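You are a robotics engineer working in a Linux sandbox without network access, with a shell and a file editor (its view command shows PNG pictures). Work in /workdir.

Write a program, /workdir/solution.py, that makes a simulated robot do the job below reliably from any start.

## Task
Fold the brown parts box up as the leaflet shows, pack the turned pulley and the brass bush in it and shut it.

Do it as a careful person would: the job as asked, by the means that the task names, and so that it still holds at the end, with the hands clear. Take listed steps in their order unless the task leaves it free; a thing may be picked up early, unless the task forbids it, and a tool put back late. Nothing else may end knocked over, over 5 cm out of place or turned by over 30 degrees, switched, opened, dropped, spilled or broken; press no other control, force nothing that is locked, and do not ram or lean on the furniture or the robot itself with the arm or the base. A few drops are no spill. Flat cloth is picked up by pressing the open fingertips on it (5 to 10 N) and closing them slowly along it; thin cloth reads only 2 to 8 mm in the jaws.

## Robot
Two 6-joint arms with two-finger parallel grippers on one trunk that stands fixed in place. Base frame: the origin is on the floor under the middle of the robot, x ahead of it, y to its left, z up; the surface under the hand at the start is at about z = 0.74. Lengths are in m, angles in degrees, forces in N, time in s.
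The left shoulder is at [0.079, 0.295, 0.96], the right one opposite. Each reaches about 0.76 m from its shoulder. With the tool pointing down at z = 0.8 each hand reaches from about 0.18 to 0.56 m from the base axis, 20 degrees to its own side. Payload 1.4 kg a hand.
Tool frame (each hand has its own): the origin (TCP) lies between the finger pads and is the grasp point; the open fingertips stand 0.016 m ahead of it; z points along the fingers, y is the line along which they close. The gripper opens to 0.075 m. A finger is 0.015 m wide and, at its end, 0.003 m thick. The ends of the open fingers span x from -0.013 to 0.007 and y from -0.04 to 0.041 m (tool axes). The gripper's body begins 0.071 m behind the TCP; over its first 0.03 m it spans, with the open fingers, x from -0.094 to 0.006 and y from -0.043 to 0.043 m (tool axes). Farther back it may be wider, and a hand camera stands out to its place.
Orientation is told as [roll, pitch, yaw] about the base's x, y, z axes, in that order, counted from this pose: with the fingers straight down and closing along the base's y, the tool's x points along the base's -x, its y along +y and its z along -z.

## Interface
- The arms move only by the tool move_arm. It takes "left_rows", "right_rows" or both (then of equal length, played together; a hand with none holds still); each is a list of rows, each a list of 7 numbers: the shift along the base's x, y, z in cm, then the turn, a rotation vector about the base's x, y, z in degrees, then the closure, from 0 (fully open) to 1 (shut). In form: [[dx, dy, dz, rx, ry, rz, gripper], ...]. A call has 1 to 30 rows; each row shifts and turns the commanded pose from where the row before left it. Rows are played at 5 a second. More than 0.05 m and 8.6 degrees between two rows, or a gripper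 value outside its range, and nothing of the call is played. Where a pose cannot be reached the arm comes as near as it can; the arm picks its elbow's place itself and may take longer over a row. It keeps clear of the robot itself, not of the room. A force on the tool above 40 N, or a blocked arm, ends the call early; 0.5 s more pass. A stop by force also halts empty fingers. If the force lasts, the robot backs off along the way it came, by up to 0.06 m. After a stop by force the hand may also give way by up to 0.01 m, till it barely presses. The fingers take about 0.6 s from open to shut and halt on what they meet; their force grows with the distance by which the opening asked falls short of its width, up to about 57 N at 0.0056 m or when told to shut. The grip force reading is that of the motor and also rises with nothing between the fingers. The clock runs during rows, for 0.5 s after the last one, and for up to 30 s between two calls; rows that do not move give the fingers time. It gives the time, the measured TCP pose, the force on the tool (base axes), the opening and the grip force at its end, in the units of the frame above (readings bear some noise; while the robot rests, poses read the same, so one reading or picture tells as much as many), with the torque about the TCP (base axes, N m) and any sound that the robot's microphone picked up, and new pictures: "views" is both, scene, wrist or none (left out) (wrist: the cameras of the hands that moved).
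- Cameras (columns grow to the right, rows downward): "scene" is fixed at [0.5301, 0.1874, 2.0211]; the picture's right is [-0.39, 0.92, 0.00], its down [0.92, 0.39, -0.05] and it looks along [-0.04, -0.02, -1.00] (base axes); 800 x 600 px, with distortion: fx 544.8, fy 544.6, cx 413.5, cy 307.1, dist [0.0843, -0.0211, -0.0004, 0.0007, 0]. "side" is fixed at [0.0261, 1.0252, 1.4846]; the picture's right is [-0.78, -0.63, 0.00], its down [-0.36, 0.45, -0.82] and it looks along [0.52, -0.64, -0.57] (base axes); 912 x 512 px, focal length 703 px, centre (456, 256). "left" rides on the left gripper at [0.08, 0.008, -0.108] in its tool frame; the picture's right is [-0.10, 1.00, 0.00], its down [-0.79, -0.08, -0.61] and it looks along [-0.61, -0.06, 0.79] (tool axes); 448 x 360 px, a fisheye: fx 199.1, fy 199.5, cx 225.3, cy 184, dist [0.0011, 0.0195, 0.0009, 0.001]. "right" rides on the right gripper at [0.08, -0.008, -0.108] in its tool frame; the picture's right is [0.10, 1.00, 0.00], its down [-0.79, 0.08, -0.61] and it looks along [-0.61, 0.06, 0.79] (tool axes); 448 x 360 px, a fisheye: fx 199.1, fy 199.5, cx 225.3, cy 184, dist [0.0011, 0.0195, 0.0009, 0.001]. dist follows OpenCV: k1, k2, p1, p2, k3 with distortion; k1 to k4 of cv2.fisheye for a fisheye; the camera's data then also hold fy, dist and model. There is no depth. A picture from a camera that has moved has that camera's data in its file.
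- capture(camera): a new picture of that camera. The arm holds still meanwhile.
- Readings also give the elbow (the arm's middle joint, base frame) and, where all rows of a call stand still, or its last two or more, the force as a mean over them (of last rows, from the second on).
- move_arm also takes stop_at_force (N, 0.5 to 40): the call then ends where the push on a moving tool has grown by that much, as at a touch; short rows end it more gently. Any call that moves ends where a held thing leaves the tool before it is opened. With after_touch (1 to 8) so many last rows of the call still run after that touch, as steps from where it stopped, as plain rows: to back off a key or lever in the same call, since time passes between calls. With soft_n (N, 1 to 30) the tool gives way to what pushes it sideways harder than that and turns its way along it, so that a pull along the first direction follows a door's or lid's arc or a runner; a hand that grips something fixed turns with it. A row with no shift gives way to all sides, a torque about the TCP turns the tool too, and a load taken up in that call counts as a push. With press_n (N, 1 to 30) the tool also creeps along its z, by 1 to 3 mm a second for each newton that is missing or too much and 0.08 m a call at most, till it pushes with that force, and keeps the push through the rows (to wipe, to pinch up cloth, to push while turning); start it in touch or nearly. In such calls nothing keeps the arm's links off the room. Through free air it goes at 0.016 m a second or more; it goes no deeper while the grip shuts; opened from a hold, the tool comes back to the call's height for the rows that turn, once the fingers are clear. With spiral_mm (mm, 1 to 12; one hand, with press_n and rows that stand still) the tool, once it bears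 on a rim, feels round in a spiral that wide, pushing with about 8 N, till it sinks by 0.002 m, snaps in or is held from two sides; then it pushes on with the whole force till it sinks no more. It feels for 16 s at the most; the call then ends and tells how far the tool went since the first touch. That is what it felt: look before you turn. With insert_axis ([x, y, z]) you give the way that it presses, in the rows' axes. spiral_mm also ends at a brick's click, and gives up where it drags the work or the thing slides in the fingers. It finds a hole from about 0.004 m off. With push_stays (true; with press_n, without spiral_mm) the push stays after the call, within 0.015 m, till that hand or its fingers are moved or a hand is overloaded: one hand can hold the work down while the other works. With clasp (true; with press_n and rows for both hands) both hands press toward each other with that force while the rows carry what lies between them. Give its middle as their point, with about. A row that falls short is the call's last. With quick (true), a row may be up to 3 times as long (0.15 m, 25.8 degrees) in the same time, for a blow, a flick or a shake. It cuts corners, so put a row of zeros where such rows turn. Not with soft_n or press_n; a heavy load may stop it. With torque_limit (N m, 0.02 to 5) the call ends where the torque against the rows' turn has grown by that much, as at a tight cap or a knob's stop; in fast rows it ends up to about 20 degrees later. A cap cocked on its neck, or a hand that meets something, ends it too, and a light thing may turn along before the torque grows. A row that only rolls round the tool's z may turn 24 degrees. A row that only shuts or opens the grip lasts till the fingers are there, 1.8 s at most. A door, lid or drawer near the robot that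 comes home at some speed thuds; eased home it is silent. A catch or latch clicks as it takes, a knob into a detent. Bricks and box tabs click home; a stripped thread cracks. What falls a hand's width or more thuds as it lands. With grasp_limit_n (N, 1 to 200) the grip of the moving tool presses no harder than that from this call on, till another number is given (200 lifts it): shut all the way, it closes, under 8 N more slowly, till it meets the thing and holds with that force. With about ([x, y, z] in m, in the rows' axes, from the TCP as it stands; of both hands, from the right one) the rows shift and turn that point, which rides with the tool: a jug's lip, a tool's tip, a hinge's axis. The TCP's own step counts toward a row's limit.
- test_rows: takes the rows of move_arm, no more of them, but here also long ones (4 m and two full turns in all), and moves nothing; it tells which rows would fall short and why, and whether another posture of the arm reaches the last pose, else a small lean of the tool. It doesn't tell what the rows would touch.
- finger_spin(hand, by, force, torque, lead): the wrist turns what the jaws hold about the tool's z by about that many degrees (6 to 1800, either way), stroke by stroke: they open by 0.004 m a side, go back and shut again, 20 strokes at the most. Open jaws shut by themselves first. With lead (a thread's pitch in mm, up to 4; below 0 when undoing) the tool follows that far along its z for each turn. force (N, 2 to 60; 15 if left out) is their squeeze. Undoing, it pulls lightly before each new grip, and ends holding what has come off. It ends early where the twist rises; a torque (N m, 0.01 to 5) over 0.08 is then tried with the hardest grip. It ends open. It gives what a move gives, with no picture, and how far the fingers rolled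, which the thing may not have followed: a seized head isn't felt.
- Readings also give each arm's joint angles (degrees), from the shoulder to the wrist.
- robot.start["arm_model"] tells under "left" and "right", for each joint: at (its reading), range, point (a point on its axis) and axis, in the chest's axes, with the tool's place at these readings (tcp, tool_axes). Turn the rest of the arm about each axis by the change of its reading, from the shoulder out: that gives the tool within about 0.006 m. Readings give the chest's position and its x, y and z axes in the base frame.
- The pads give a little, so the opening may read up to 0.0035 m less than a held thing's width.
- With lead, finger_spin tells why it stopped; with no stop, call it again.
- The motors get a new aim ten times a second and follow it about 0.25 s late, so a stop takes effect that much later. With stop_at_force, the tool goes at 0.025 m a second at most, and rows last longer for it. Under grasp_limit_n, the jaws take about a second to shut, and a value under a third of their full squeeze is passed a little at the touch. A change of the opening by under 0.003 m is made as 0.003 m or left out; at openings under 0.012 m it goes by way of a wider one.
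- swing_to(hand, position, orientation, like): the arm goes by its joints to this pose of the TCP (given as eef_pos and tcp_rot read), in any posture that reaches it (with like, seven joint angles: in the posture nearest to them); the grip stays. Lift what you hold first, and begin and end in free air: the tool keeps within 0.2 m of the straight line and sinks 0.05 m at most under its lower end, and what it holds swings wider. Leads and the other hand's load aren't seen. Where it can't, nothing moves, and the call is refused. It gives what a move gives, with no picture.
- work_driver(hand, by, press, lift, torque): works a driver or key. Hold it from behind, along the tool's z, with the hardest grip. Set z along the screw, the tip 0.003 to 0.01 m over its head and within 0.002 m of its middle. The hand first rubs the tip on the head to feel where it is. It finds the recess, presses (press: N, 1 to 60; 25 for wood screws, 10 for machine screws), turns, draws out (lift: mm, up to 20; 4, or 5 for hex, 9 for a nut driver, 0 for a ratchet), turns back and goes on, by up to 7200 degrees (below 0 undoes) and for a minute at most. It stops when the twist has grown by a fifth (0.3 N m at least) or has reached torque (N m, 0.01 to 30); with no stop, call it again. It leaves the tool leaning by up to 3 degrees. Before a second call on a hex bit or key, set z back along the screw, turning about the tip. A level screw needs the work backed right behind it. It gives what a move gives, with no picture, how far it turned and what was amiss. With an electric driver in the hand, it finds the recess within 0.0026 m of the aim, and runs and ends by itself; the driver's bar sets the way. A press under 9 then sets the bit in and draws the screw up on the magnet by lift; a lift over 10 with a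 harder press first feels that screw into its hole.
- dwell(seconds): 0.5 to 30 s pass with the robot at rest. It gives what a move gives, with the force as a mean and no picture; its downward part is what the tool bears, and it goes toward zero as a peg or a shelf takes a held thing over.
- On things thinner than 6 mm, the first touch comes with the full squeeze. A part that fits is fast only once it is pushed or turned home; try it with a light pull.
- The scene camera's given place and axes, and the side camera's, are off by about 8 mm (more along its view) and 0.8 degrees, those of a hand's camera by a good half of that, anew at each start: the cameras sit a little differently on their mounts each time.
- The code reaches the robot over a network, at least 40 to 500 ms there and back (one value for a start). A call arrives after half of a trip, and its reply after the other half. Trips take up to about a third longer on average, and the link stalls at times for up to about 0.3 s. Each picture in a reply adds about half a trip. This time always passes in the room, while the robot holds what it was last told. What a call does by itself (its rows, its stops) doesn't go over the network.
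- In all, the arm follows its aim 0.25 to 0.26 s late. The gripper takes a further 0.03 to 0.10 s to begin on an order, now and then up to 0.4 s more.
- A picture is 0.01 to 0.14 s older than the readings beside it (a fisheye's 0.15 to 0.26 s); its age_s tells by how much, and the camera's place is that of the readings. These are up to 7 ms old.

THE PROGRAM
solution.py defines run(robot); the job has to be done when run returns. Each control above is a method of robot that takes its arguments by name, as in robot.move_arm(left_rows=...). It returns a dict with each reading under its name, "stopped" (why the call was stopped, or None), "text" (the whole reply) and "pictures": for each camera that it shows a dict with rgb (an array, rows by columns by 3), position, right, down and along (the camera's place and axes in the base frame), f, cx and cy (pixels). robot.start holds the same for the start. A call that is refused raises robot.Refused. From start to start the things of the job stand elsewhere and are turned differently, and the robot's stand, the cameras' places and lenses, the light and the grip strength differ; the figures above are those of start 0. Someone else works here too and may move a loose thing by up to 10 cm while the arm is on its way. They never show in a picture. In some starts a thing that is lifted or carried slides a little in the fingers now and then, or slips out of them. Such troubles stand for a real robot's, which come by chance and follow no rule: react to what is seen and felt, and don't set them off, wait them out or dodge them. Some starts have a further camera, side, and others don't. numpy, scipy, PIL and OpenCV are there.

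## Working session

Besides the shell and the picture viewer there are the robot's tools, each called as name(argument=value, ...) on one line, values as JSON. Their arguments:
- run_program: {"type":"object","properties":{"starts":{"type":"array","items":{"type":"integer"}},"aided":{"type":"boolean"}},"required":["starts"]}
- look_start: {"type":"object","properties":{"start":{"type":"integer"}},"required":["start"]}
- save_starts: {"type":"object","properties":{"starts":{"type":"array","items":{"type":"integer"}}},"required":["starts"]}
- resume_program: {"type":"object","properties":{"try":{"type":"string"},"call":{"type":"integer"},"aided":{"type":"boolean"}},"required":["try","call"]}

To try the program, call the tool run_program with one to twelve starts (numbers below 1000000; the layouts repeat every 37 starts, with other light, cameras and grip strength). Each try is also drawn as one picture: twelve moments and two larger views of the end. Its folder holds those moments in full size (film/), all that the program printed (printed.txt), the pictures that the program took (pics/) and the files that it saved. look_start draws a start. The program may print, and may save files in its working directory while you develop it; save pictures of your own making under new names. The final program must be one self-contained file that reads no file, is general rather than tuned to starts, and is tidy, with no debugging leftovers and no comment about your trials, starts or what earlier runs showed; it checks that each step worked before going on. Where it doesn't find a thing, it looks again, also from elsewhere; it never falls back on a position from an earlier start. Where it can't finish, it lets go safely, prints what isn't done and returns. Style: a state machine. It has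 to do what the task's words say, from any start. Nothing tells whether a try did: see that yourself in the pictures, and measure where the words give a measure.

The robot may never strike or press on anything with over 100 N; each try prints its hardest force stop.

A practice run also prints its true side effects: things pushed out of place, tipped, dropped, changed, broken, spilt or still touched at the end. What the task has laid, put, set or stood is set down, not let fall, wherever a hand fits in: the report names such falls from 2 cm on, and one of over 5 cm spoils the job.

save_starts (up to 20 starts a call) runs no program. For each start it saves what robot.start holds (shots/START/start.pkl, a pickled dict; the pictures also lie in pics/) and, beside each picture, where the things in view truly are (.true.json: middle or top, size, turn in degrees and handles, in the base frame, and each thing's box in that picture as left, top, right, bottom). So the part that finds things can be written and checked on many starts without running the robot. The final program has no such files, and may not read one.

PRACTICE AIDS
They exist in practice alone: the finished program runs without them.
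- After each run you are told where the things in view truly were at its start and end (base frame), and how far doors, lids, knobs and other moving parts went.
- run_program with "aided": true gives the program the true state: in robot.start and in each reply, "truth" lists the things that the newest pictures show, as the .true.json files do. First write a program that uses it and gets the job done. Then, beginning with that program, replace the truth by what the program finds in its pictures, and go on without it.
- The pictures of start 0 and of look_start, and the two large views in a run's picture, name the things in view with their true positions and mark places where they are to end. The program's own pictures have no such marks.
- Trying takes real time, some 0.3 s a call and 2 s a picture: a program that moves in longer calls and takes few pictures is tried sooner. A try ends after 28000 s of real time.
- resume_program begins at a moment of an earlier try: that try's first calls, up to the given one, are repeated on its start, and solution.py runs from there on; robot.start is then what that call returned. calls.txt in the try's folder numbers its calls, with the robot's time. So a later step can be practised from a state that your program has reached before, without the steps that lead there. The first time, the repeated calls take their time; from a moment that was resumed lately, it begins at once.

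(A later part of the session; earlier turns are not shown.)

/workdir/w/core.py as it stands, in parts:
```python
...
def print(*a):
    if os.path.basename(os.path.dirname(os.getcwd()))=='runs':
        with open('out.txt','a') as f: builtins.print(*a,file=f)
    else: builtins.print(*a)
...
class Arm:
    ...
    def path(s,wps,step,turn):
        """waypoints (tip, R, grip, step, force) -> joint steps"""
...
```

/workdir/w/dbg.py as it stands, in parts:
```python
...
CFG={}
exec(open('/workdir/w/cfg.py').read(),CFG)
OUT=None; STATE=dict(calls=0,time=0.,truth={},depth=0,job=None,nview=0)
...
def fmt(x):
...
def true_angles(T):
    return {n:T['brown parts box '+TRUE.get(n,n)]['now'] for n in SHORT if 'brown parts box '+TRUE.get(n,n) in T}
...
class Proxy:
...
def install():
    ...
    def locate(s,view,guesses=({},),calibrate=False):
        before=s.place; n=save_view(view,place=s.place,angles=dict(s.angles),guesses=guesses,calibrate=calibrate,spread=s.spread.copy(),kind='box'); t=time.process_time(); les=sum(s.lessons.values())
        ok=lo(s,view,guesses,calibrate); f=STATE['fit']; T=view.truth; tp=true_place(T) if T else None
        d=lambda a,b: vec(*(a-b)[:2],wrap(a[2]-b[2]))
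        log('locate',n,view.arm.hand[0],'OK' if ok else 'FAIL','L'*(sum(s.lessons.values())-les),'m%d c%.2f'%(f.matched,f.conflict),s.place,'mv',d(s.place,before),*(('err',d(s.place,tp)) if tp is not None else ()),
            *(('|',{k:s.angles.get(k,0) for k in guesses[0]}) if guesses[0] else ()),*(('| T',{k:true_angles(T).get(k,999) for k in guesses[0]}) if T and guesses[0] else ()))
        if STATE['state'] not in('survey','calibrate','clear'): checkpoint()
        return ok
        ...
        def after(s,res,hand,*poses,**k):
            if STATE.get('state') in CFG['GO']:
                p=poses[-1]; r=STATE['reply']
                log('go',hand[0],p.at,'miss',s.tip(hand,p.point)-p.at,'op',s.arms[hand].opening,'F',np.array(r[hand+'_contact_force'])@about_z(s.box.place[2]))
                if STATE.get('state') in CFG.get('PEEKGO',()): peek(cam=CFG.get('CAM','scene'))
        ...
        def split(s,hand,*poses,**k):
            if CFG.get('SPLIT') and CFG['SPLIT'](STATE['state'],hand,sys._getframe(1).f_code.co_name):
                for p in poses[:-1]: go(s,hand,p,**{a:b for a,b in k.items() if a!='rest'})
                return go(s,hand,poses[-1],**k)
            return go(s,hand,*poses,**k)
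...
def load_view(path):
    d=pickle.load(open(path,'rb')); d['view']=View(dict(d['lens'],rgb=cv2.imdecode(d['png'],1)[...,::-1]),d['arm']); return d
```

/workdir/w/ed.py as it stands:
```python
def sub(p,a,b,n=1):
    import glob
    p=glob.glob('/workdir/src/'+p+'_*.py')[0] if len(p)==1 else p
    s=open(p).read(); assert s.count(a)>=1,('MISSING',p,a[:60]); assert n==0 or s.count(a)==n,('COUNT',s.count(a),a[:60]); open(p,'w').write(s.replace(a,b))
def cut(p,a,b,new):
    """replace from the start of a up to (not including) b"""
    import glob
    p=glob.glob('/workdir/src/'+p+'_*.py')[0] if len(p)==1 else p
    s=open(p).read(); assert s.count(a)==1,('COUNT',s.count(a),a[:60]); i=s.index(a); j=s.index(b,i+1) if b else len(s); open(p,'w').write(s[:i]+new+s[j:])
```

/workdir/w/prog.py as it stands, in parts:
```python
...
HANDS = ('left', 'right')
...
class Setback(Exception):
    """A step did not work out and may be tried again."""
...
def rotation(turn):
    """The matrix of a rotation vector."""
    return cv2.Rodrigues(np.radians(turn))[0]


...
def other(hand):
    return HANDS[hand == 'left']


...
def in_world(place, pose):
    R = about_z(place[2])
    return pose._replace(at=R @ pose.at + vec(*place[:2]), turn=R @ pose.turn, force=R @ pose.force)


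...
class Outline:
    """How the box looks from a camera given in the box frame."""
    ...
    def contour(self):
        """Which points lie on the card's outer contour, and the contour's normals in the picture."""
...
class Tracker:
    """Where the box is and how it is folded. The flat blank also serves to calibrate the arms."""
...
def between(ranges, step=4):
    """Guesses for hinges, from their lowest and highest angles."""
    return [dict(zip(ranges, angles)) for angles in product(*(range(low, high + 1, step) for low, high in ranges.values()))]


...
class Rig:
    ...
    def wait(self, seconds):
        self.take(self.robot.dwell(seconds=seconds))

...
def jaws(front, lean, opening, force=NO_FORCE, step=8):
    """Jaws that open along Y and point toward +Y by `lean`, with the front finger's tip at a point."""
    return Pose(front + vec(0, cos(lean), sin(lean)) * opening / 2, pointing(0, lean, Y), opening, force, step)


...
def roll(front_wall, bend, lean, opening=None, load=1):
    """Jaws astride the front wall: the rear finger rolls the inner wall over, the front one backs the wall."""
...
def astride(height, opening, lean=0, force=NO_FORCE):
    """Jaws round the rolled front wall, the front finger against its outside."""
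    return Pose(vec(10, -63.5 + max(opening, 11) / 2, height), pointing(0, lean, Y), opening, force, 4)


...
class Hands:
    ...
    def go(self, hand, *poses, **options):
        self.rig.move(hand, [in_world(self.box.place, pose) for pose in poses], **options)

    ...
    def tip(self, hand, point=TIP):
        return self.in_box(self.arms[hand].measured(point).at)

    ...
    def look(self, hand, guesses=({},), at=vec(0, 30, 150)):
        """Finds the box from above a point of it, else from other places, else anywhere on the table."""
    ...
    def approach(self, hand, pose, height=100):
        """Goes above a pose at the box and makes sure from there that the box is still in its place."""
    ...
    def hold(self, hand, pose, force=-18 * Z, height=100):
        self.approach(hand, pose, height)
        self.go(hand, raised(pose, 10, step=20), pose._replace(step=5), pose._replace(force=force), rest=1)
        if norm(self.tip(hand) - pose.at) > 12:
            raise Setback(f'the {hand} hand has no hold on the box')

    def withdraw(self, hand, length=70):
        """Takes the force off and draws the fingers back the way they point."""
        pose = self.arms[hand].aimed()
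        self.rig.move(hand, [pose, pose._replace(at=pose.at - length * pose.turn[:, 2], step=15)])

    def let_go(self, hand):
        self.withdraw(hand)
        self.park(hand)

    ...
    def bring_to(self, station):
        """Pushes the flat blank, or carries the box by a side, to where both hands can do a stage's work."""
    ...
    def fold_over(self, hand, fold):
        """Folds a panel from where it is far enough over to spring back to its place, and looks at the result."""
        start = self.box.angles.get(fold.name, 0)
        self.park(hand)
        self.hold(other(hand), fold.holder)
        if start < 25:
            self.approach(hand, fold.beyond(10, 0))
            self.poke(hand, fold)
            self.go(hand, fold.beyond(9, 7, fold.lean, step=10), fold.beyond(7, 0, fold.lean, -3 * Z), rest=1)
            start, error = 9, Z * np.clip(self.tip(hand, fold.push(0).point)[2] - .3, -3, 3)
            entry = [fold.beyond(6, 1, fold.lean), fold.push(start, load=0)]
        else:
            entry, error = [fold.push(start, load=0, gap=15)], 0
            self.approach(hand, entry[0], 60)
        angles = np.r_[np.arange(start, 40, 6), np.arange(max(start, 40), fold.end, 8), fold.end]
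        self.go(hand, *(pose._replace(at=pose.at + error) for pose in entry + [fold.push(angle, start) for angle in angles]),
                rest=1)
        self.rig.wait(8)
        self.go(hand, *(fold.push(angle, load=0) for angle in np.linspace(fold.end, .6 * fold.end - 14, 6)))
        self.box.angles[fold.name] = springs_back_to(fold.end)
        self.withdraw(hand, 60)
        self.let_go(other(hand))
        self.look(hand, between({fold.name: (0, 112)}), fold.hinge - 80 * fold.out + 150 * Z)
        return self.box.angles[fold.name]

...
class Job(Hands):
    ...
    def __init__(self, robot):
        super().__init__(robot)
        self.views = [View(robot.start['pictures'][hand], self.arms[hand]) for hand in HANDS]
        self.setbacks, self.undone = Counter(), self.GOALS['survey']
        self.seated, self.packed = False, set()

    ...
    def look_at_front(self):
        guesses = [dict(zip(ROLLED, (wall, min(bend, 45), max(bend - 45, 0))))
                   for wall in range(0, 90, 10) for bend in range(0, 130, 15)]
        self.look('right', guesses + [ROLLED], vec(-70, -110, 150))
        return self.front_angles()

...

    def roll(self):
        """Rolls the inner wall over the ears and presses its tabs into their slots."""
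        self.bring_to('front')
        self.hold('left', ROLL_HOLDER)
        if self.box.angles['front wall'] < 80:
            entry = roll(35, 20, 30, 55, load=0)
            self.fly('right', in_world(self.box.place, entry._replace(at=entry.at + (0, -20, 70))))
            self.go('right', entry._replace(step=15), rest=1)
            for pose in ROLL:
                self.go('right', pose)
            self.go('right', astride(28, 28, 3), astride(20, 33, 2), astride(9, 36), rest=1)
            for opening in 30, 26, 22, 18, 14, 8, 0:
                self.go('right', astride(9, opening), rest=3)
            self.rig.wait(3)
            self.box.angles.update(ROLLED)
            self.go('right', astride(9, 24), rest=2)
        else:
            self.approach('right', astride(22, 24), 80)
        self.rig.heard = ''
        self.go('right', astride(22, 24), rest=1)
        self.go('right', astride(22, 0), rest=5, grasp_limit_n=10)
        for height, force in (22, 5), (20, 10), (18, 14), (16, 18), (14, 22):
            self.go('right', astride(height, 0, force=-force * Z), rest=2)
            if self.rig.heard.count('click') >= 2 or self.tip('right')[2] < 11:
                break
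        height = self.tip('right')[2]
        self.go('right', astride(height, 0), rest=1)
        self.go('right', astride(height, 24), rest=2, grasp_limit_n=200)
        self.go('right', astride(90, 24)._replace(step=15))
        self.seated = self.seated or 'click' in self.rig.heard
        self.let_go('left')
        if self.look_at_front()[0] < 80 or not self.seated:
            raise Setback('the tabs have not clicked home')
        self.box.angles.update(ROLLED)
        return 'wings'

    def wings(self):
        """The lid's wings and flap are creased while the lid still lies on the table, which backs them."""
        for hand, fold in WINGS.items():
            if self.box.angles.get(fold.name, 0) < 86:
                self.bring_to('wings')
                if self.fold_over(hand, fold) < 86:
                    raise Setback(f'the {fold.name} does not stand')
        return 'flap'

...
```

```bash
cd /workdir && cat > /tmp/e1.py <<'EOF'
import sys; sys.path.insert(0,'/workdir/w')
from ed import *
cut('j',"    def roll(self):","    def wings(self):",'''    def roll(self):
        """Rolls the inner wall over the ears and presses its tabs into their slots."""
        self.bring_to('front')
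        self.hold('left', ROLL_HOLDER)
        if self.box.angles['front wall'] < 80:
            entry = roll(35, 20, 30, 55, load=0)
            self.fly('right', in_world(self.box.place, entry._replace(at=entry.at + (0, -20, 70))))
            self.go('right', entry._replace(step=15), rest=1)
            for pose in ROLL:
                self.go('right', pose)
            self.go('right', astride(28, 28, 3), astride(20, 33, 2), astride(9, 36), rest=1)
            self.box.angles.update(ROLLED)
        else:
            self.approach('right', astride(9, 36), 80)
        seated = any(self.seat_tabs() for _ in range(3))
        self.go('right', astride(90, 30)._replace(step=15))
        self.let_go('left')
        if self.look_at_front()[0] < 80 or not seated:
            raise Setback('the tabs have not clicked home')
        self.box.angles.update(ROLLED)
        return 'wings'

    def seat_tabs(self):
        """A hard pinch drags the tabs to their slots; a light one lets the rear pad take the inner wall down."""
        self.rig.heard = ''
        for opening in 30, 26, 22, 18, 14, 8, 0:
            self.go('right', astride(9, opening), rest=3)
        self.rig.wait(3)
        height = self.tip('right')[2]
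        self.go('right', astride(height, 0), rest=3, grasp_limit_n=10)
        for depth, force in (0, 5), (2, 10), (4, 14), (6, 18):
            if self.rig.heard.count('click') < 2 and self.tip('right')[2] > 5:
                self.go('right', astride(height - depth, 0, force=-force * Z), rest=2)
        height = self.tip('right')[2]
        self.go('right', astride(height, 0), rest=1)
        self.go('right', astride(height, 30), rest=2, grasp_limit_n=200)
        return 'click' in self.rig.heard

''')
sub('j',"self.seated, self.packed = False, set()","self.packed = set()")
EOF
python3 /tmp/e1.py && ./build && cat > w/cfg.py <<'EOF'
TRACE='carry_box poke fold_over turn_ear find pick set_down back_off raise_back_wall tuck seat_tabs'.split()
PEEK='poke turn_ear fold_over raise_back_wall set_down'.split()
GO=('roll',)
PEEKGO=GO
CAM='side'
MAXSET=0
RESUME='/workdir/runs/070_start10/s_321.pkl'
EOF
```

```text
(no output)
```

resume_program(try="070_start10", call=321, aided=true)

```text
start 10: the program ran to its end; ended at 909 s after 159 calls; force stops 0; side effects: none; picture: runs/071_start10/film.png
truly, at the start (base frame, m): brown parts box middle [0.341, 0.069, 0.741], turned -101.0 degrees; turned pulley middle [0.417, -0.137, 0.748], turned 157.0 degrees; brown parts box inside top [0.343, 0.068, 0.743], turned -101.0 degrees; brass bush middle [0.46, -0.23, 0.749], turned 157.0 degrees; brown parts box right back ear middle [0.405, -0.066, 0.741], turned to 0.0 degrees (shut 90.0, open 0.0); brown parts box right side middle [0.319, -0.05, 0.741], turned to -0.0 degrees (shut 90.0, open 0.0); brown parts box front wall middle [0.252, 0.085, 0.741], turned to -0.0 degrees (shut 90.0, open 0.0); brown parts box left side middle [0.364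, 0.187, 0.741], turned to -0.0 degrees (shut 90.0, open 0.0); brown parts box wall top middle [0.22, 0.091, 0.741], turned to -0.0 degrees (shut 90.0, open 0.0); brown parts box left front ear middle [0.277, 0.203, 0.741], turned to -0.0 degrees (shut 90.0, open 0.0); brown parts box right lid wing middle [0.498, -0.07, 0.741], turned to 0.0 degrees (shut 90.0, open 0.0); brown parts box right front ear middle [0.233, -0.034, 0.741], turned to -0.0 degrees (shut 90.0, open 0.0); brown parts box back wall middle [0.431, 0.052, 0.741], turned to -0.0 degrees (shut 90.0, open 0.0); brown parts box inner wall middle [0.189, 0.097, 0.741], turned to -0.0 degrees (shut 90.0, open 0.0); brown parts box left back ear middle [0.45, 0.171, 0.741], turned to 0.0 degrees (shut 90.0, open 0.0); brown parts box lid middle [0.515, 0.036, 0.741], turned to -0.0 degrees (shut 90.0, open 0.0)
truly, at the end (base frame, m): brown parts box middle [0.28, -0.006, 0.742], turned -90.0 degrees; turned pulley middle [0.41, -0.371, 0.748], turned 41.0 degrees; brown parts box inside top [0.281, -0.006, 0.743], turned -90.0 degrees; brass bush middle [0.53, -0.354, 0.749], turned 139.0 degrees; brown parts box left lid wing middle [0.459, 0.076, 0.762], turned to 99.6 degrees (shut 90.0, open 0.0); brown parts box lid middle [0.456, -0.007, 0.741], turned to 0.0 degrees (shut 90.0, open 0.0); brown parts box lid flap middle [0.537, -0.008, 0.742], turned to 0.1 degrees (shut 90.0, open 0.0); brown parts box back wall middle [0.37, -0.007, 0.742], turned to -0.0 degrees (shut 90.0, open 0.0); brown parts box left back ear middle [0.341, 0.056, 0.771], turned to 83.9 degrees (shut 90.0, open 0.0); brown parts box right back ear middle [0.341, -0.068, 0.77], turned to 82.8 degrees (shut 90.0, open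 0.0); brown parts box right lid wing middle [0.458, -0.115, 0.742], turned to 0.4 degrees (shut 90.0, open 0.0); brown parts box left side middle [0.28, 0.086, 0.771], turned to 89.4 degrees (shut 90.0, open 0.0); brown parts box right side middle [0.279, -0.097, 0.771], turned to 90.6 degrees (shut 90.0, open 0.0); brown parts box wall top middle [0.221, -0.006, 0.8], turned to 79.8 degrees (shut 90.0, open 0.0); brown parts box inner wall middle [0.225, -0.006, 0.772], turned to 99.4 degrees (shut 90.0, open 0.0); brown parts box front wall middle [0.218, -0.006, 0.771], turned to 89.6 degrees (shut 90.0, open 0.0)
truly, parts that move: brown parts box right back ear turns from 90 (shut) to 0 (open) degrees: 0 at the start, 0 to 87.7 on the way, 82.8 at the end; brown parts box right side turns from 90 (shut) to 0 (open) degrees: -0 at the start, -0 to 90.7 on the way, 90.6 at the end; brown parts box front wall turns from 90 (shut) to 0 (open) degrees: -0 at the start, -0 to 90.8 on the way, 89.6 at the end; brown parts box left side turns from 90 (shut) to 0 (open) degrees: -0 at the start, -0 to 90 on the way, 89.4 at the end; brown parts box wall top turns from 90 (shut) to 0 (open) degrees: -0 at the start, -0 to 97.5 on the way, 79.8 at the end; brown parts box left front ear turns from 90 (shut) to 0 (open) degrees: -0 at the start, -0 to 105 on the way, 89.6 at the end; brown parts box right lid wing turns from 90 (shut) to 0 (open) degrees: 0 at the start, 0 to 0.4 on the way, 0.4 at the end; brown parts box right front ear turns from 90 (shut) to 0 (open) degrees: -0 at the start, -0 to 101.9 on the way, 89.6 at the end
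The box is folded, packed and shut.
```

```bash
cd /workdir && w/oo 200 | sed -n '/seat_tabs/,$p' | cut -c1-170
```

```text
354 seat_tabs
355 go r [10.0 -48.5 9.0] miss [3.7 -1.3 4.5] op 28.6 F [1.1 1.1 1.2] > iw62
357 go r [10.0 -50.5 9.0] miss [3.3 -0.6 4.4] op 26.0 F [1.6 1.2 2.0] > iw64
359 go r [10.0 -52.5 9.0] miss [3.1 0.3 4.1] op 23.8 F [2.5 0.2 2.3] > wt92 iw71
361 go r [10.0 -54.5 9.0] miss [3.8 0.9 6.5] op 19.6 F [0.8 0.2 1.5] > tilt1 wt82 iw85 bw1
363 go r [10.0 -56.5 9.0] miss [3.5 1.0 5.1] op 16.2 F [2.7 -0.1 2.7] > wt75 iw96
365 go r [10.0 -58.0 9.0] miss [3.2 0.4 4.9] op 8.7 F [2.3 0.3 -1.7] > wt69 iw111 bw-0
367 go r [10.0 -58.0 9.0] miss [3.1 0.3 4.9] op 8.7 F [1.8 0.3 0.3] > 
370 go r [10.0 -58.0 13.9] miss [3.4 -0.1 1.0] op 8.7 F [-1.5 0.2 -2.0] > 
372 go r [10.0 -58.0 13.9] miss [3.5 -0.3 0.4] op 8.7 F [-0.9 1.4 -0.6] > 
374 go r [10.0 -58.0 11.9] miss [3.2 -0.8 1.2] op 8.7 F [0.2 0.4 13.1] > 
376 go r [10.0 -58.0 9.9] miss [2.8 -1.0 2.7] op 8.7 F [1.9 -0.5 18.7] > 
378 go r [10.0 -58.0 7.9] miss [2.5 -1.2 4.4] op 8.7 F [-0.3 0.2 23.0] > 
380 go r [10.0 -58.0 12.3] miss [3.7 -0.3 2.1] op 8.7 F [-2.8 0.6 -2.2] > 
382 go r [10.0 -48.5 12.3] miss [2.0 -0.5 1.1] op 29.7 F [-0.4 -1.4 0.3] > iw106
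383 seat_tabs
384 go r [10.0 -48.5 9.0] miss [2.7 0.2 1.5] op 29.7 F [-0.2 -0.6 0.9] > 
386 go r [10.0 -50.5 9.0] miss [1.1 -1.7 -0.5] op 25.5 F [1.0 1.8 -0.8] > 
388 go r [10.0 -52.5 9.0] miss [1.0 -0.4 -0.7] op 21.6 F [0.1 1.0 -0.2] > 
390 go r [10.0 -54.5 9.0] miss [0.7 0.0 -1.0] op 17.9 F [1.3 1.3 -0.2] > wt72 iw100
392 go r [10.0 -56.5 9.0] miss [1.0 0.1 -0.5] op 13.7 F [3.2 1.2 -1.7] > wt70 iw105
394 go r [10.0 -58.0 9.0] miss [1.3 -0.5 -0.7] op 9.0 F [1.7 0.7 1.0] > fw90 wt68 iw112
396 go r [10.0 -58.0 9.0] miss [1.3 -0.7 -0.6] op 8.7 F [0.4 1.9 0.0] > 
399 go r [10.0 -58.0 8.4] miss [0.8 -0.5 -0.9] op 8.7 F [0.8 0.1 0.9] > 
401 go r [10.0 -58.0 8.4] miss [0.9 -0.8 -1.2] op 8.7 F [2.1 0.7 5.8] > 
403 go r [10.0 -58.0 6.4] miss [0.6 -1.3 0.2] op 9.0 F [-0.0 0.1 12.2] > 
405 go r [10.0 -58.0 4.4] miss [0.6 -1.4 1.8] op 9.0 F [0.2 -0.1 17.5] > wt71 iw109
407 go r [10.0 -58.0 2.4] miss [0.3 -1.5 2.8] op 9.0 F [-1.0 0.2 22.8] > wt78 iw102
409 go r [10.0 -58.0 5.2] miss [0.8 -1.1 1.5] op 9.0 F [-0.3 0.9 -0.5] > wt79 iw101
411 go r [10.0 -48.5 5.2] miss [2.9 -1.0 1.9] op 30.0 F [-1.6 -0.2 -0.2] > iw100
412 seat_tabs
413 go r [10.0 -48.5 9.0] miss [2.0 -1.6 -0.4] op 30.0 F [0.3 -0.1 -0.7] > 
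415 go r [10.0 -50.5 9.0] miss [2.4 -0.9 -0.6] op 25.8 F [2.1 1.1 -2.1] > 
417 go r [10.0 -52.5 9.0] miss [0.6 -1.1 -1.7] op 21.8 F [1.6 0.8 -1.1] > 
419 go r [10.0 -54.5 9.0] miss [0.3 -1.4 -1.8] op 17.9 F [1.8 0.9 -1.0] > 
421 go r [10.0 -56.5 9.0] miss [0.5 -1.4 -2.0] op 14.0 F [0.5 0.9 -0.2] > 
423 go r [10.0 -58.0 9.0] miss [0.4 -0.7 -1.9] op 9.2 F [1.7 1.0 0.4] > 
425 go r [10.0 -58.0 9.0] miss [0.5 -0.8 -1.7] op 8.4 F [0.9 0.7 -1.3] > iw102
428 go r [10.0 -58.0 7.4] miss [0.3 -1.1 -1.1] op 9.0 F [-1.0 0.9 1.8] > 
430 go r [10.0 -58.0 7.4] miss [0.3 -1.3 -1.4] op 9.0 F [0.3 0.1 8.1] > 
432 go r [10.0 -58.0 5.4] miss [0.2 -1.5 0.4] op 9.0 F [0.2 0.7 12.2] > 
434 TEXT heard: click, click
434 go r [10.0 -58.0 3.4] miss [0.1 -1.6 0.2] op 9.2 F [0.4 0.3 15.0] > iw100
436 go r [10.0 -58.0 3.6] miss [0.8 -0.9 0.8] op 9.0 F [0.7 0.7 4.7] > 
438 go r [10.0 -48.5 3.6] miss [2.4 -1.0 1.0] op 30.2 F [-1.9 -1.3 -0.4] > 
440 go r [10.0 -48.5 90.0] miss [5.2 0.3 -0.6] op 30.2 F [-0.1 -0.9 -0.2] > 
445 locate v2 r OK m150 c0.00 [357.7 -57.0 -0.7] mv [1.4 -0.0 0.6] err [4.7 3.0 1.0] | fw89 wt82 iw98 | T fw90 wt80 iw99
445 ===== wings
445 carry_box [285.0 0.0 -90.0]
455 fold_over left left wing
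461 poke left left wing > poke [280.0 -6.0 -90.3] lw7
478 locate v7 l OK m115 c0.01 [283.1 -2.1 -90.0] mv [-0.2 2.0 -0.5] err [3.1 3.9 0.3] | lw86 | T lw100 > fold_over lw100
479 SETBACK the left wing does not stand @ enter:1576 wings:1768 > setback 
480 END setbacks {} real 142 s cpu 12 s

10:37
```

```bash
cd /workdir && ls w/*.py | tr '\n' ' '; cat > w/sv.py <<'EOF'
"""show a saved view with the fitted and the true outline: sv.py run/vNNN [scale]"""
import sys,os; sys.path.insert(0,'/workdir/w'); os.chdir('/workdir')
from dbg import *
import glob
def find(p):
    r,v=p.split('/'); return glob.glob('/workdir/runs/%03d_*/v%03d.pkl'%(int(r),int(v)))[0]
def relocate(d):
    t=Tracker({h:d['arm'] for h in HANDS}); t.place=d['place']; t.angles=dict(d['angles']); t.spread=d['spread'].copy()
    ok=t.locate(d['view'],d['guesses']); return t,ok
if __name__=='__main__':
    ims=[]
    for p in sys.argv[1:]:
        d=load_view(find(p)); v=d['view']; S=2
        im=cv2.resize(np.clip(v.rgb*150,0,255).astype(np.uint8)[...,::-1],None,fx=S,fy=S,interpolation=cv2.INTER_CUBIC)
        if d['kind']=='box':
            fits=[]; fe=prog.fit_edges
            def f(view,camera,*a): r=fe(view,camera,*a); fits.append((camera,r)); return r
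            prog.fit_edges=f; t,ok=relocate(d); prog.fit_edges=fe
            cam,r=fits[-1]; cam=(cam[0]+r.change[:3],cam[1]@rotation(r.change[3:]))
            print(p,ok,r.matched,'%.2f'%r.conflict,fmt(t.place),fmt(r.angles),'| T',fmt(true_angles(d['truth'])) if d['truth'] else '','cam',fmt(cam[0]))
            o=Outline(v,cam,r.angles); us=o.contour()[0]
            for px,u in zip(o.pixels,us): cv2.circle(im,tuple(np.rint((px+.5)*S-.5).astype(int)),1,(0,255,0) if u else (255,0,0),-1)
        ims.append(im)
    cv2.imwrite('/tmp/v.png',np.hstack(ims))
EOF
python3 w/sv.py 71/7
```

```text
w/cam.py w/cfg.py w/collfit.py w/core.py w/dbg.py w/dry.py w/dry2.py w/ed.py w/fit.py w/geo.py w/lib.py w/ops.py w/prog.py w/rect.py w/t1.py w/t10.py w/t11.py w/t12.py w/t2.py w/t3.py w/t4.py w/t5.py w/t6.py w/t7.py w/t8.py w/t9.py w/top.py 71/7 True 115 0.01 [283.1 -2.1 -90.0] ls85 lfe84 lbe89 rs87 rfe84 rbe89 wt82 fw90 iw98 lw86 | T ls89 rs91 lbe84 rbe83 fw90 wt80 iw99 lw100 cam [-76.5 105.5 246.9]
```

View /tmp/v.png

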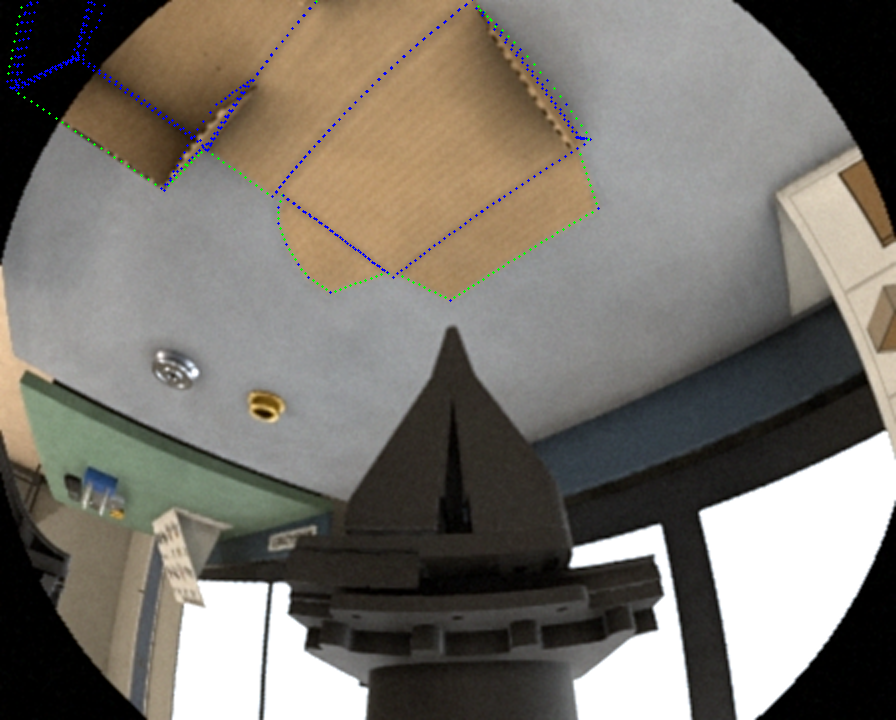

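```bash
cd /workdir && cat > /tmp/e1.py <<'EOF'
import sys; sys.path.insert(0,'/workdir/w')
from ed import *
cut('j',"    def seat_tabs(self):","    def wings(self):",'''    def seat_tabs(self):
        """A hard pinch drags the tabs to their slots; a light one lets the rear pad take the inner wall down."""
        self.rig.heard = ''
        for opening in 30, 26, 22, 18, 14, 8, 0:
            self.go('right', astride(9, opening), rest=3)
        self.press_down((8, 18))
        self.go('right', astride(22, 24), rest=1)
        self.go('right', astride(22, 0), rest=5, grasp_limit_n=10)
        self.press_down((5, 10, 14, 18, 22) if self.arms['right'].opening < 10.5 else ())
        return 'click' in self.rig.heard

    def press_down(self, forces):
        """Pushes the pinched wall down till both tabs click, and opens the jaws."""
        for force in forces:
            if self.rig.heard.count('click') < 2 and self.tip('right')[2] > 6:
                self.go('right', astride(self.tip('right')[2] - 2, 0, force=-force * Z), rest=2)
        height = self.tip('right')[2]
        self.go('right', astride(height, 0), rest=1)
        self.go('right', astride(height, 24), rest=2, grasp_limit_n=200)

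''')
sub('j',"astride(90, 30)._replace","astride(90, 24)._replace")
sub('h',"""        self.withdraw(hand, 60)
        self.let_go(other(hand))
        self.look(hand, between({fold.name: (0, 112)}), fold.hinge - 80 * fold.out + 150 * Z)""","""        self.let_go(hand)
        self.withdraw(other(hand))
        self.look(other(hand), between({fold.name: (0, 112)}), fold.hinge - 70 * fold.out + 150 * Z)""")
sub('/workdir/w/dbg.py',"'op',s.arms[hand].opening,","'op',s.arms[hand].opening,'/%.0f'%r[hand+'_finger_force'],")
EOF
python3 /tmp/e1.py && ./build
```

```text
(no output)
```

resume_program(try="070_start10", call=321, aided=true)

```text
start 10: the program ran to its end; ended at 1054 s after 192 calls; force stops 0; side effects: none; picture: runs/072_start10/film.png
truly, at the start (base frame, m): brown parts box middle [0.341, 0.069, 0.741], turned -101.0 degrees; turned pulley middle [0.417, -0.137, 0.748], turned 157.0 degrees; brown parts box inside top [0.343, 0.068, 0.743], turned -101.0 degrees; brass bush middle [0.46, -0.23, 0.749], turned 157.0 degrees; brown parts box right back ear middle [0.405, -0.066, 0.741], turned to 0.0 degrees (shut 90.0, open 0.0); brown parts box right side middle [0.319, -0.05, 0.741], turned to -0.0 degrees (shut 90.0, open 0.0); brown parts box front wall middle [0.252, 0.085, 0.741], turned to -0.0 degrees (shut 90.0, open 0.0); brown parts box left side middle [0.364, 0.187, 0.741], turned to -0.0 degrees (shut 90.0, open 0.0); brown parts box wall top middle [0.22, 0.091, 0.741], turned to -0.0 degrees (shut 90.0, open 0.0); brown parts box left front ear middle [0.277, 0.203, 0.741], turned to -0.0 degrees (shut 90.0, open 0.0); brown parts box right lid wing middle [0.498, -0.07, 0.741], turned to 0.0 degrees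 (shut 90.0, open 0.0); brown parts box right front ear middle [0.233, -0.034, 0.741], turned to -0.0 degrees (shut 90.0, open 0.0); brown parts box back wall middle [0.431, 0.052, 0.741], turned to -0.0 degrees (shut 90.0, open 0.0); brown parts box inner wall middle [0.189, 0.097, 0.741], turned to -0.0 degrees (shut 90.0, open 0.0); brown parts box left back ear middle [0.45, 0.171, 0.741], turned to 0.0 degrees (shut 90.0, open 0.0); brown parts box lid middle [0.515, 0.036, 0.741], turned to -0.0 degrees (shut 90.0, open 0.0)
truly, at the end (base frame, m): brown parts box middle [0.353, -0.067, 0.741], turned -1.0 degrees; turned pulley middle [0.41, -0.371, 0.748], turned 41.0 degrees; brown parts box inside top [0.353, -0.066, 0.743], turned -1.0 degrees; brass bush middle [0.53, -0.354, 0.749], turned 139.0 degrees; brown parts box left lid wing middle [0.27, 0.108, 0.785], turned to 90.7 degrees (shut 90.0, open 0.0); brown parts box left back ear middle [0.291, -0.005, 0.771], turned to 85.1 degrees (shut 90.0, open 0.0); brown parts box left side middle [0.26, -0.065, 0.771], turned to 88.8 degrees (shut 90.0, open 0.0); brown parts box wall top middle [0.351, -0.126, 0.8], turned to 80.7 degrees (shut 90.0, open 0.0); brown parts box front wall middle [0.351, -0.129, 0.771], turned to 89.6 degrees (shut 90.0, open 0.0); brown parts box inner wall middle [0.351, -0.122, 0.772], turned to 98.5 degrees (shut 90.0, open 0.0); brown parts box back wall middle [0.355, 0.023, 0.748], turned to 12.3 degrees (shut 90.0, open 0.0); brown parts box lid middle [0.357, 0.107, 0.764], turned to -2.5 degrees (shut 90.0, open 0.0); brown parts box lid flap middle [0.358, 0.176, 0.794], turned to 45.8 degrees (shut 90.0, open 0.0); brown parts box right back ear middle [0.416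, -0.009, 0.771], turned to 85.8 degrees (shut 90.0, open 0.0); brown parts box right lid wing middle [0.441, 0.104, 0.784], turned to 97.6 degrees (shut 90.0, open 0.0); brown parts box right side middle [0.444, -0.07, 0.771], turned to 89.4 degrees (shut 90.0, open 0.0)
truly, parts that move: brown parts box right back ear turns from 90 (shut) to 0 (open) degrees: 0 at the start, 0 to 85.8 on the way, 85.8 at the end; brown parts box right side turns from 90 (shut) to 0 (open) degrees: -0 at the start, -0 to 91.3 on the way, 89.4 at the end; brown parts box front wall turns from 90 (shut) to 0 (open) degrees: -0 at the start, -0 to 90.8 on the way, 89.6 at the end; brown parts box left side turns from 90 (shut) to 0 (open) degrees: -0 at the start, -0 to 90 on the way, 88.8 at the end; brown parts box wall top turns from 90 (shut) to 0 (open) degrees: -0 at the start, -0 to 97.8 on the way, 80.7 at the end; brown parts box left front ear turns from 90 (shut) to 0 (open) degrees: -0 at the start, -0 to 104.7 on the way, 90.8 at the end; brown parts box right lid wing turns from 90 (shut) to 0 (open) degrees: 0 at the start, 0 to 164.1 on the way, 97.6 at the end; brown parts box right front ear turns from 90 (shut) to 0 (open) degrees: -0 at the start, -0 to 101 on the way, 89.6 at the end
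The box is folded, packed and shut.
```

```bash
cd /workdir && w/oo 200 | sed -n '/seat_tabs/,$p' | cut -c1-170
```

```text
356 seat_tabs
357 go r [10.0 -48.5 9.0] miss [4.0 -0.9 4.5] op 30.0 /1 F [1.2 1.4 3.4] > iw60
359 go r [10.0 -50.5 9.0] miss [2.9 -0.6 4.0] op 26.3 /2 F [1.4 1.7 2.4] > iw64
361 go r [10.0 -52.5 9.0] miss [3.0 -0.2 4.9] op 22.7 /10 F [0.0 -0.2 1.8] > wt89 iw74
363 go r [10.0 -54.5 9.0] miss [3.4 0.8 5.8] op 20.4 /19 F [1.0 1.1 2.8] > tilt1 wt84 iw82
365 go r [10.0 -56.5 9.0] miss [3.3 -0.2 4.7] op 14.6 /6 F [0.5 2.2 0.2] > wt72 iw101
367 go r [10.0 -58.0 9.0] miss [2.9 -0.9 4.8] op 9.0 /8 F [0.2 2.6 0.1] > ls88 rs88 wt70 iw110
369 go r [10.0 -58.0 9.0] miss [2.9 -0.9 4.8] op 8.4 /56 F [-0.6 1.1 0.9] > 
371 go r [10.0 -58.0 11.8] miss [3.0 -1.2 1.7] op 8.4 /55 F [-1.1 1.0 3.2] > 
373 go r [10.0 -58.0 11.5] miss [2.6 -1.7 1.0] op 8.4 /55 F [-0.1 1.4 14.0] > 
375 go r [10.0 -58.0 12.5] miss [2.8 -1.2 1.3] op 8.4 /55 F [-1.6 1.7 -1.2] > 
377 go r [10.0 -51.5 12.5] miss [1.4 -5.1 1.1] op 24.4 /0 F [-1.9 -1.5 0.1] > iw109
379 go r [10.0 -51.5 22.0] miss [0.8 -5.3 -1.8] op 24.4 /0 F [1.6 -0.1 -1.1] > 
381 go r [10.0 -58.0 22.0] miss [-2.4 -1.4 -1.9] op 10.1 /7 F [2.1 2.1 -0.1] > 
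383 go r [10.0 -58.0 18.1] miss [-2.2 -1.5 0.7] op 10.1 /6 F [-0.1 1.4 8.9] > 
385 go r [10.0 -58.0 16.8] miss [-2.7 -1.6 -0.8] op 10.4 /7 F [-0.3 1.0 10.2] > 
387 TEXT heard: click, click
387 go r [10.0 -58.0 14.0] miss [-2.0 -2.0 -12.4] op 8.7 /32 F [-1.1 0.6 12.6] > wt80 iw100
389 go r [10.0 -58.0 1.5] miss [-1.8 -1.6 0.5] op 8.7 /32 F [-0.2 0.2 6.1] > 
391 go r [10.0 -51.5 1.5] miss [-0.7 -7.8 1.9] op 23.8 /0 F [-2.7 -2.1 1.0] > iw99
393 go r [10.0 -51.5 90.0] miss [5.0 -4.4 -0.9] op 23.8 /0 F [0.4 -1.2 -0.9] > 
398 locate v2 r OK m140 c0.00 [354.9 -57.1 -1.2] mv [-1.2 0.1 0.1] err [1.9 2.9 0.7] | fw89 wt82 iw98 | T fw90 wt80 iw99
398 ===== wings
398 carry_box [285.0 0.0 -90.0]
408 fold_over left left wing
414 poke left left wing > poke [284.0 -12.0 -90.3] rs91 lw6
431 locate v7 r OK m107 c0.00 [286.9 -12.2 -89.3] mv [-0.5 -3.4 0.4] err [2.9 -0.2 1.1] | lw96 | T lw100 > fold_over lw100
432 fold_over right right wing
438 poke right right wing > poke lw92 rw6
455 locate v10 l OK m101 c0.00 [288.3 -6.2 -89.7] mv [-0.0 3.1 -0.3] err [4.3 5.8 0.5] | rw93 | T rw98 > fold_over rw98
456 ===== flap
456 carry_box [355.0 -65.0 0.0]
466 fold_over left flap
472 poke left flap > poke [353.0 -72.0 -1.4] fl8
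489 locate v15 r OK m97 c0.00 [356.6 -68.2 -0.9] mv [0.0 -0.1 -0.0] err [3.6 3.8 0.6] | fl48 | T fl50 > fold_over fl50
490 ===== back_wall
503 raise_back_wall > raise_back_wall [353.0 -68.0 -1.4] rs89 lbe85 rbe86 bw12 l-2 fl46
512 locate v18 l OK m199 c0.00 [354.5 -61.0 -0.9] mv [-2.9 6.2 -0.1] err [1.5 6.0 0.5] | bw12 l-3 | T bw12 l-2
512 SETBACK the back wall does not stay up @ enter:1576 back_wall:1817 > setback 
513 END setbacks {} real 214 s cpu 19 s

10:42
```

```bash
cd /workdir && cat > /tmp/e1.py <<'EOF'
import sys; sys.path.insert(0,'/workdir/w')
from ed import *
sub('j',"opening < 10.5 else","opening < 12 else")
EOF
python3 /tmp/e1.py && ./build && cat > w/cfg.py <<'EOF'
TRACE='carry_box poke fold_over turn_ear find pick set_down back_off raise_back_wall tuck seat_tabs'.split()
PEEK='poke turn_ear fold_over raise_back_wall set_down'.split()
GO=('back_wall',)
PEEKGO=GO
CAM='side'
MAXSET=0
RESUME='/workdir/runs/072_start10/s_490.pkl'
SPLIT=lambda state,hand,fn: state=='back_wall' and hand=='left'
EOF
```

```text
(no output)
```

resume_program(try="072_start10", call=490, aided=true)

```text
start 10: the program ran to its end; ended at 1082 s after 74 calls; force stops 0; side effects: none; picture: runs/073_start10/film.png
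truly, at the start (base frame, m): brown parts box middle [0.341, 0.069, 0.741], turned -101.0 degrees; turned pulley middle [0.417, -0.137, 0.748], turned 157.0 degrees; brown parts box inside top [0.343, 0.068, 0.743], turned -101.0 degrees; brass bush middle [0.46, -0.23, 0.749], turned 157.0 degrees; brown parts box right back ear middle [0.405, -0.066, 0.741], turned to 0.0 degrees (shut 90.0, open 0.0); brown parts box right side middle [0.319, -0.05, 0.741], turned to -0.0 degrees (shut 90.0, open 0.0); brown parts box front wall middle [0.252, 0.085, 0.741], turned to -0.0 degrees (shut 90.0, open 0.0); brown parts box left side middle [0.364, 0.187, 0.741], turned to -0.0 degrees (shut 90.0, open 0.0); brown parts box wall top middle [0.22, 0.091, 0.741], turned to -0.0 degrees (shut 90.0, open 0.0); brown parts box left front ear middle [0.277, 0.203, 0.741], turned to -0.0 degrees (shut 90.0, open 0.0); brown parts box right lid wing middle [0.498, -0.07, 0.741], turned to 0.0 degrees (shut 90.0, open 0.0); brown parts box right front ear middle [0.233, -0.034, 0.741], turned to -0.0 degrees (shut 90.0, open 0.0); brown parts box back wall middle [0.431, 0.052, 0.741], turned to -0.0 degrees (shut 90.0, open 0.0); brown parts box inner wall middle [0.189, 0.097, 0.741], turned to -0.0 degrees (shut 90.0, open 0.0); brown parts box left back ear middle [0.45, 0.171, 0.741], turned to 0.0 degrees (shut 90.0, open 0.0); brown parts box lid middle [0.515, 0.036, 0.741], turned to -0.0 degrees (shut 90.0, open 0.0)
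truly, at the end (base frame, m): brown parts box middle [0.353, -0.067, 0.741], turned -2.0 degrees; turned pulley middle [0.41, -0.371, 0.748], turned 41.0 degrees; brown parts box inside top [0.353, -0.066, 0.743], turned -2.0 degrees; brass bush middle [0.53, -0.354, 0.749], turned 139.0 degrees; brown parts box left back ear middle [0.292, -0.005, 0.771], turned to 84.8 degrees (shut 90.0, open 0.0); brown parts box left lid wing middle [0.271, 0.11, 0.782], turned to 90.7 degrees (shut 90.0, open 0.0); brown parts box left side middle [0.261, -0.065, 0.771], turned to 88.8 degrees (shut 90.0, open 0.0); brown parts box wall top middle [0.352, -0.126, 0.8], turned to 80.8 degrees (shut 90.0, open 0.0); brown parts box front wall middle [0.351, -0.129, 0.771], turned to 89.6 degrees (shut 90.0, open 0.0); brown parts box inner wall middle [0.352, -0.122, 0.772], turned to 98.4 degrees (shut 90.0, open 0.0); brown parts box back wall middle [0.356, 0.023, 0.747], turned to 10.8 degrees (shut 90.0, open 0.0); brown parts box lid middle [0.358, 0.107, 0.761], turned to -2.5 degrees (shut 90.0, open 0.0); brown parts box lid flap middle [0.36, 0.178, 0.788], turned to 44.5 degrees (shut 90.0, open 0.0); brown parts box right back ear middle [0.417, -0.008, 0.771], turned to 85.5 degrees (shut 90.0, open 0.0); brown parts box right lid wing middle [0.442, 0.105, 0.781], turned to 97.6 degrees (shut 90.0, open 0.0); brown parts box right side middle [0.445, -0.07, 0.771], turned to 89.3 degrees (shut 90.0, open 0.0)
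truly, parts that move: brown parts box right back ear turns from 90 (shut) to 0 (open) degrees: 0 at the start, 0 to 85.5 on the way, 85.5 at the end; brown parts box right side turns from 90 (shut) to 0 (open) degrees: -0 at the start, -0 to 91.3 on the way, 89.3 at the end; brown parts box front wall turns from 90 (shut) to 0 (open) degrees: -0 at the start, -0 to 90.8 on the way, 89.6 at the end; brown parts box left side turns from 90 (shut) to 0 (open) degrees: -0 at the start, -0 to 90 on the way, 88.8 at the end; brown parts box wall top turns from 90 (shut) to 0 (open) degrees: -0 at the start, -0 to 97.8 on the way, 80.8 at the end; brown parts box left front ear turns from 90 (shut) to 0 (open) degrees: -0 at the start, -0 to 104.7 on the way, 90.8 at the end; brown parts box right lid wing turns from 90 (shut) to 0 (open) degrees: 0 at the start, 0 to 164.1 on the way, 97.6 at the end; brown parts box right front ear turns from 90 (shut) to 0 (open) degrees: -0 at the start, -0 to 101 on the way, 90 at the end
The box is folded, packed and shut.
```

```bash
cd /workdir && w/oo 200 | cut -c1-170
```

```text
== runs/073_start10

490 ===== back_wall
494 go r [0.0 -57.5 61.0] miss [-3.8 -3.4 -1.8] op 0.0 /42 F [-1.1 -1.9 13.3] > [353.0 -71.0 -1.5] ls89 rs91 lfe91 rfe90 lbe84 rbe83 fw90 wt81 iw99 fl50 lw91
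498 go l [-12.9 285.6 59.7] miss [-6.0 0.1 -3.2] op 30.0 /0 F [-0.7 -0.3 0.6] > rw98
500 go l [0.0 253.0 24.0] miss [-7.0 1.5 -3.0] op 30.0 /0 F [-0.4 0.7 0.6] > 
502 go l [0.0 253.0 24.0] miss [-3.7 -0.5 -1.1] op 2.2 /55 F [-2.9 2.9 4.9] > fl47
504 go l [0.0 253.0 24.0] miss [-3.6 -0.6 -1.1] op 2.2 /56 F [-1.8 1.8 5.2] > 
506 go l [0.0 245.2 60.2] miss [-2.3 -0.3 -1.0] op 2.2 /55 F [-0.4 -0.8 -2.5] > bw7 l5
508 go l [0.0 230.7 94.2] miss [-2.4 1.4 -2.8] op 2.2 /55 F [0.1 -0.2 -2.0] > tilt2 bw12 l9
510 go l [0.0 209.9 124.7] miss [-2.8 6.4 -5.7] op 2.0 /55 F [-1.8 1.6 -1.4] > [353.0 -69.0 -1.7] tilt2 bw17 l12 fl51
512 go l [0.0 183.6 150.8] miss [-1.0 9.2 -4.3] op 2.0 /55 F [-1.3 3.2 -1.1] > tilt3 rs90 rbe84 bw26 l14
514 go l [0.0 152.9 171.3] miss [-0.8 10.3 -1.5] op 2.0 /55 F [-1.5 3.2 -0.9] > [354.0 -69.0 -2.3] tilt3 rbe85 bw37
517 go l [0.0 152.9 171.3] miss [-1.6 10.0 -0.9] op 2.0 /56 F [-0.5 2.8 -1.3] > tilt3 bw38 l12
519 go l [0.0 180.1 153.6] miss [-4.4 8.8 -1.1] op 2.0 /55 F [2.1 -0.1 0.6] > [353.0 -68.0 -1.5] tilt2 lbe85 bw34 l7 fl52
521 go l [0.0 204.0 131.5] miss [-5.0 7.4 -2.0] op 2.0 /55 F [2.0 -0.1 0.6] > tilt2 bw27 l5
523 go l [0.0 223.8 105.7] miss [-3.8 6.1 -1.9] op 2.0 /55 F [-1.1 0.9 0.6] > tilt1 bw20 l2
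525 go l [0.0 223.8 105.7] miss [-2.3 2.9 -1.7] op 30.2 /0 F [2.3 0.2 0.7] > tilt1 bw18 l1 fl51
527 go l [-12.9 237.4 152.1] miss [1.2 -0.7 -0.8] op 30.0 /0 F [-0.3 -0.9 -0.6] > tilt1 bw16 fl50
528 raise_back_wall
530 go l [0.0 217.3 21.4] miss [-4.5 3.8 -2.3] op 0.0 /43 F [0.3 0.0 1.1] > bw6 l-4 fl45
532 go l [0.0 210.5 40.1] miss [2.6 -2.3 0.5] op 0.0 /42 F [0.8 0.4 0.1] > bw11 l-2
534 go l [0.0 198.8 66.7] miss [2.4 -1.0 -1.1] op 0.0 /42 F [-1.6 0.5 0.0] > 
536 go l [0.0 182.9 90.9] miss [-0.0 -2.0 -0.8] op 0.0 /42 F [-0.4 -0.2 -0.9] > 
538 go l [0.0 163.1 112.0] miss [-0.1 -1.5 -0.3] op 0.0 /42 F [0.2 0.3 -0.5] > 
540 go l [0.0 142.1 128.1] miss [-0.7 -1.8 -0.0] op 0.0 /42 F [0.2 0.4 0.0] > 
542 go l [0.0 119.6 139.9] miss [-1.0 -1.7 0.0] op 0.0 /42 F [1.1 -0.7 -1.5] > 
544 go l [0.0 95.4 147.7] miss [-2.6 -1.5 -0.2] op 0.0 /42 F [-2.5 0.9 0.1] > 
546 go l [0.0 70.2 151.3] miss [-2.5 -0.9 -0.6] op 0.0 /42 F [-1.4 1.4 0.3] >  > raise_back_wall 
550 go l [0.0 91.0 148.6] miss [0.7 0.2 -2.8] op 0.0 /42 F [2.0 -1.1 -0.8] > 
552 go l [0.0 116.1 141.3] miss [-1.6 0.3 -2.8] op 0.0 /42 F [1.8 -0.9 -1.1] > 
554 go l [0.0 139.5 129.7] miss [-0.4 0.3 -0.6] op 0.0 /42 F [-0.2 -0.4 0.2] > 
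556 go l [0.0 161.2 113.7] miss [-2.9 1.1 -4.3] op 0.0 /42 F [0.3 -1.4 0.8] > 
558 go l [0.0 189.6 85.7] miss [-5.0 0.7 -3.4] op 0.0 /42 F [-0.2 -0.1 1.0] > 
563 locate v3 l OK m212 c0.00 [352.6 -59.4 -1.1] mv [-4.8 7.9 -0.3] err [-0.4 7.6 0.5] | bw11 l-3 | T bw11 l-2
563 SETBACK the back wall does not stay up @ enter:1576 back_wall:1817 > setback 
564 END setbacks {} real 65 s cpu 9 s

10:46
```

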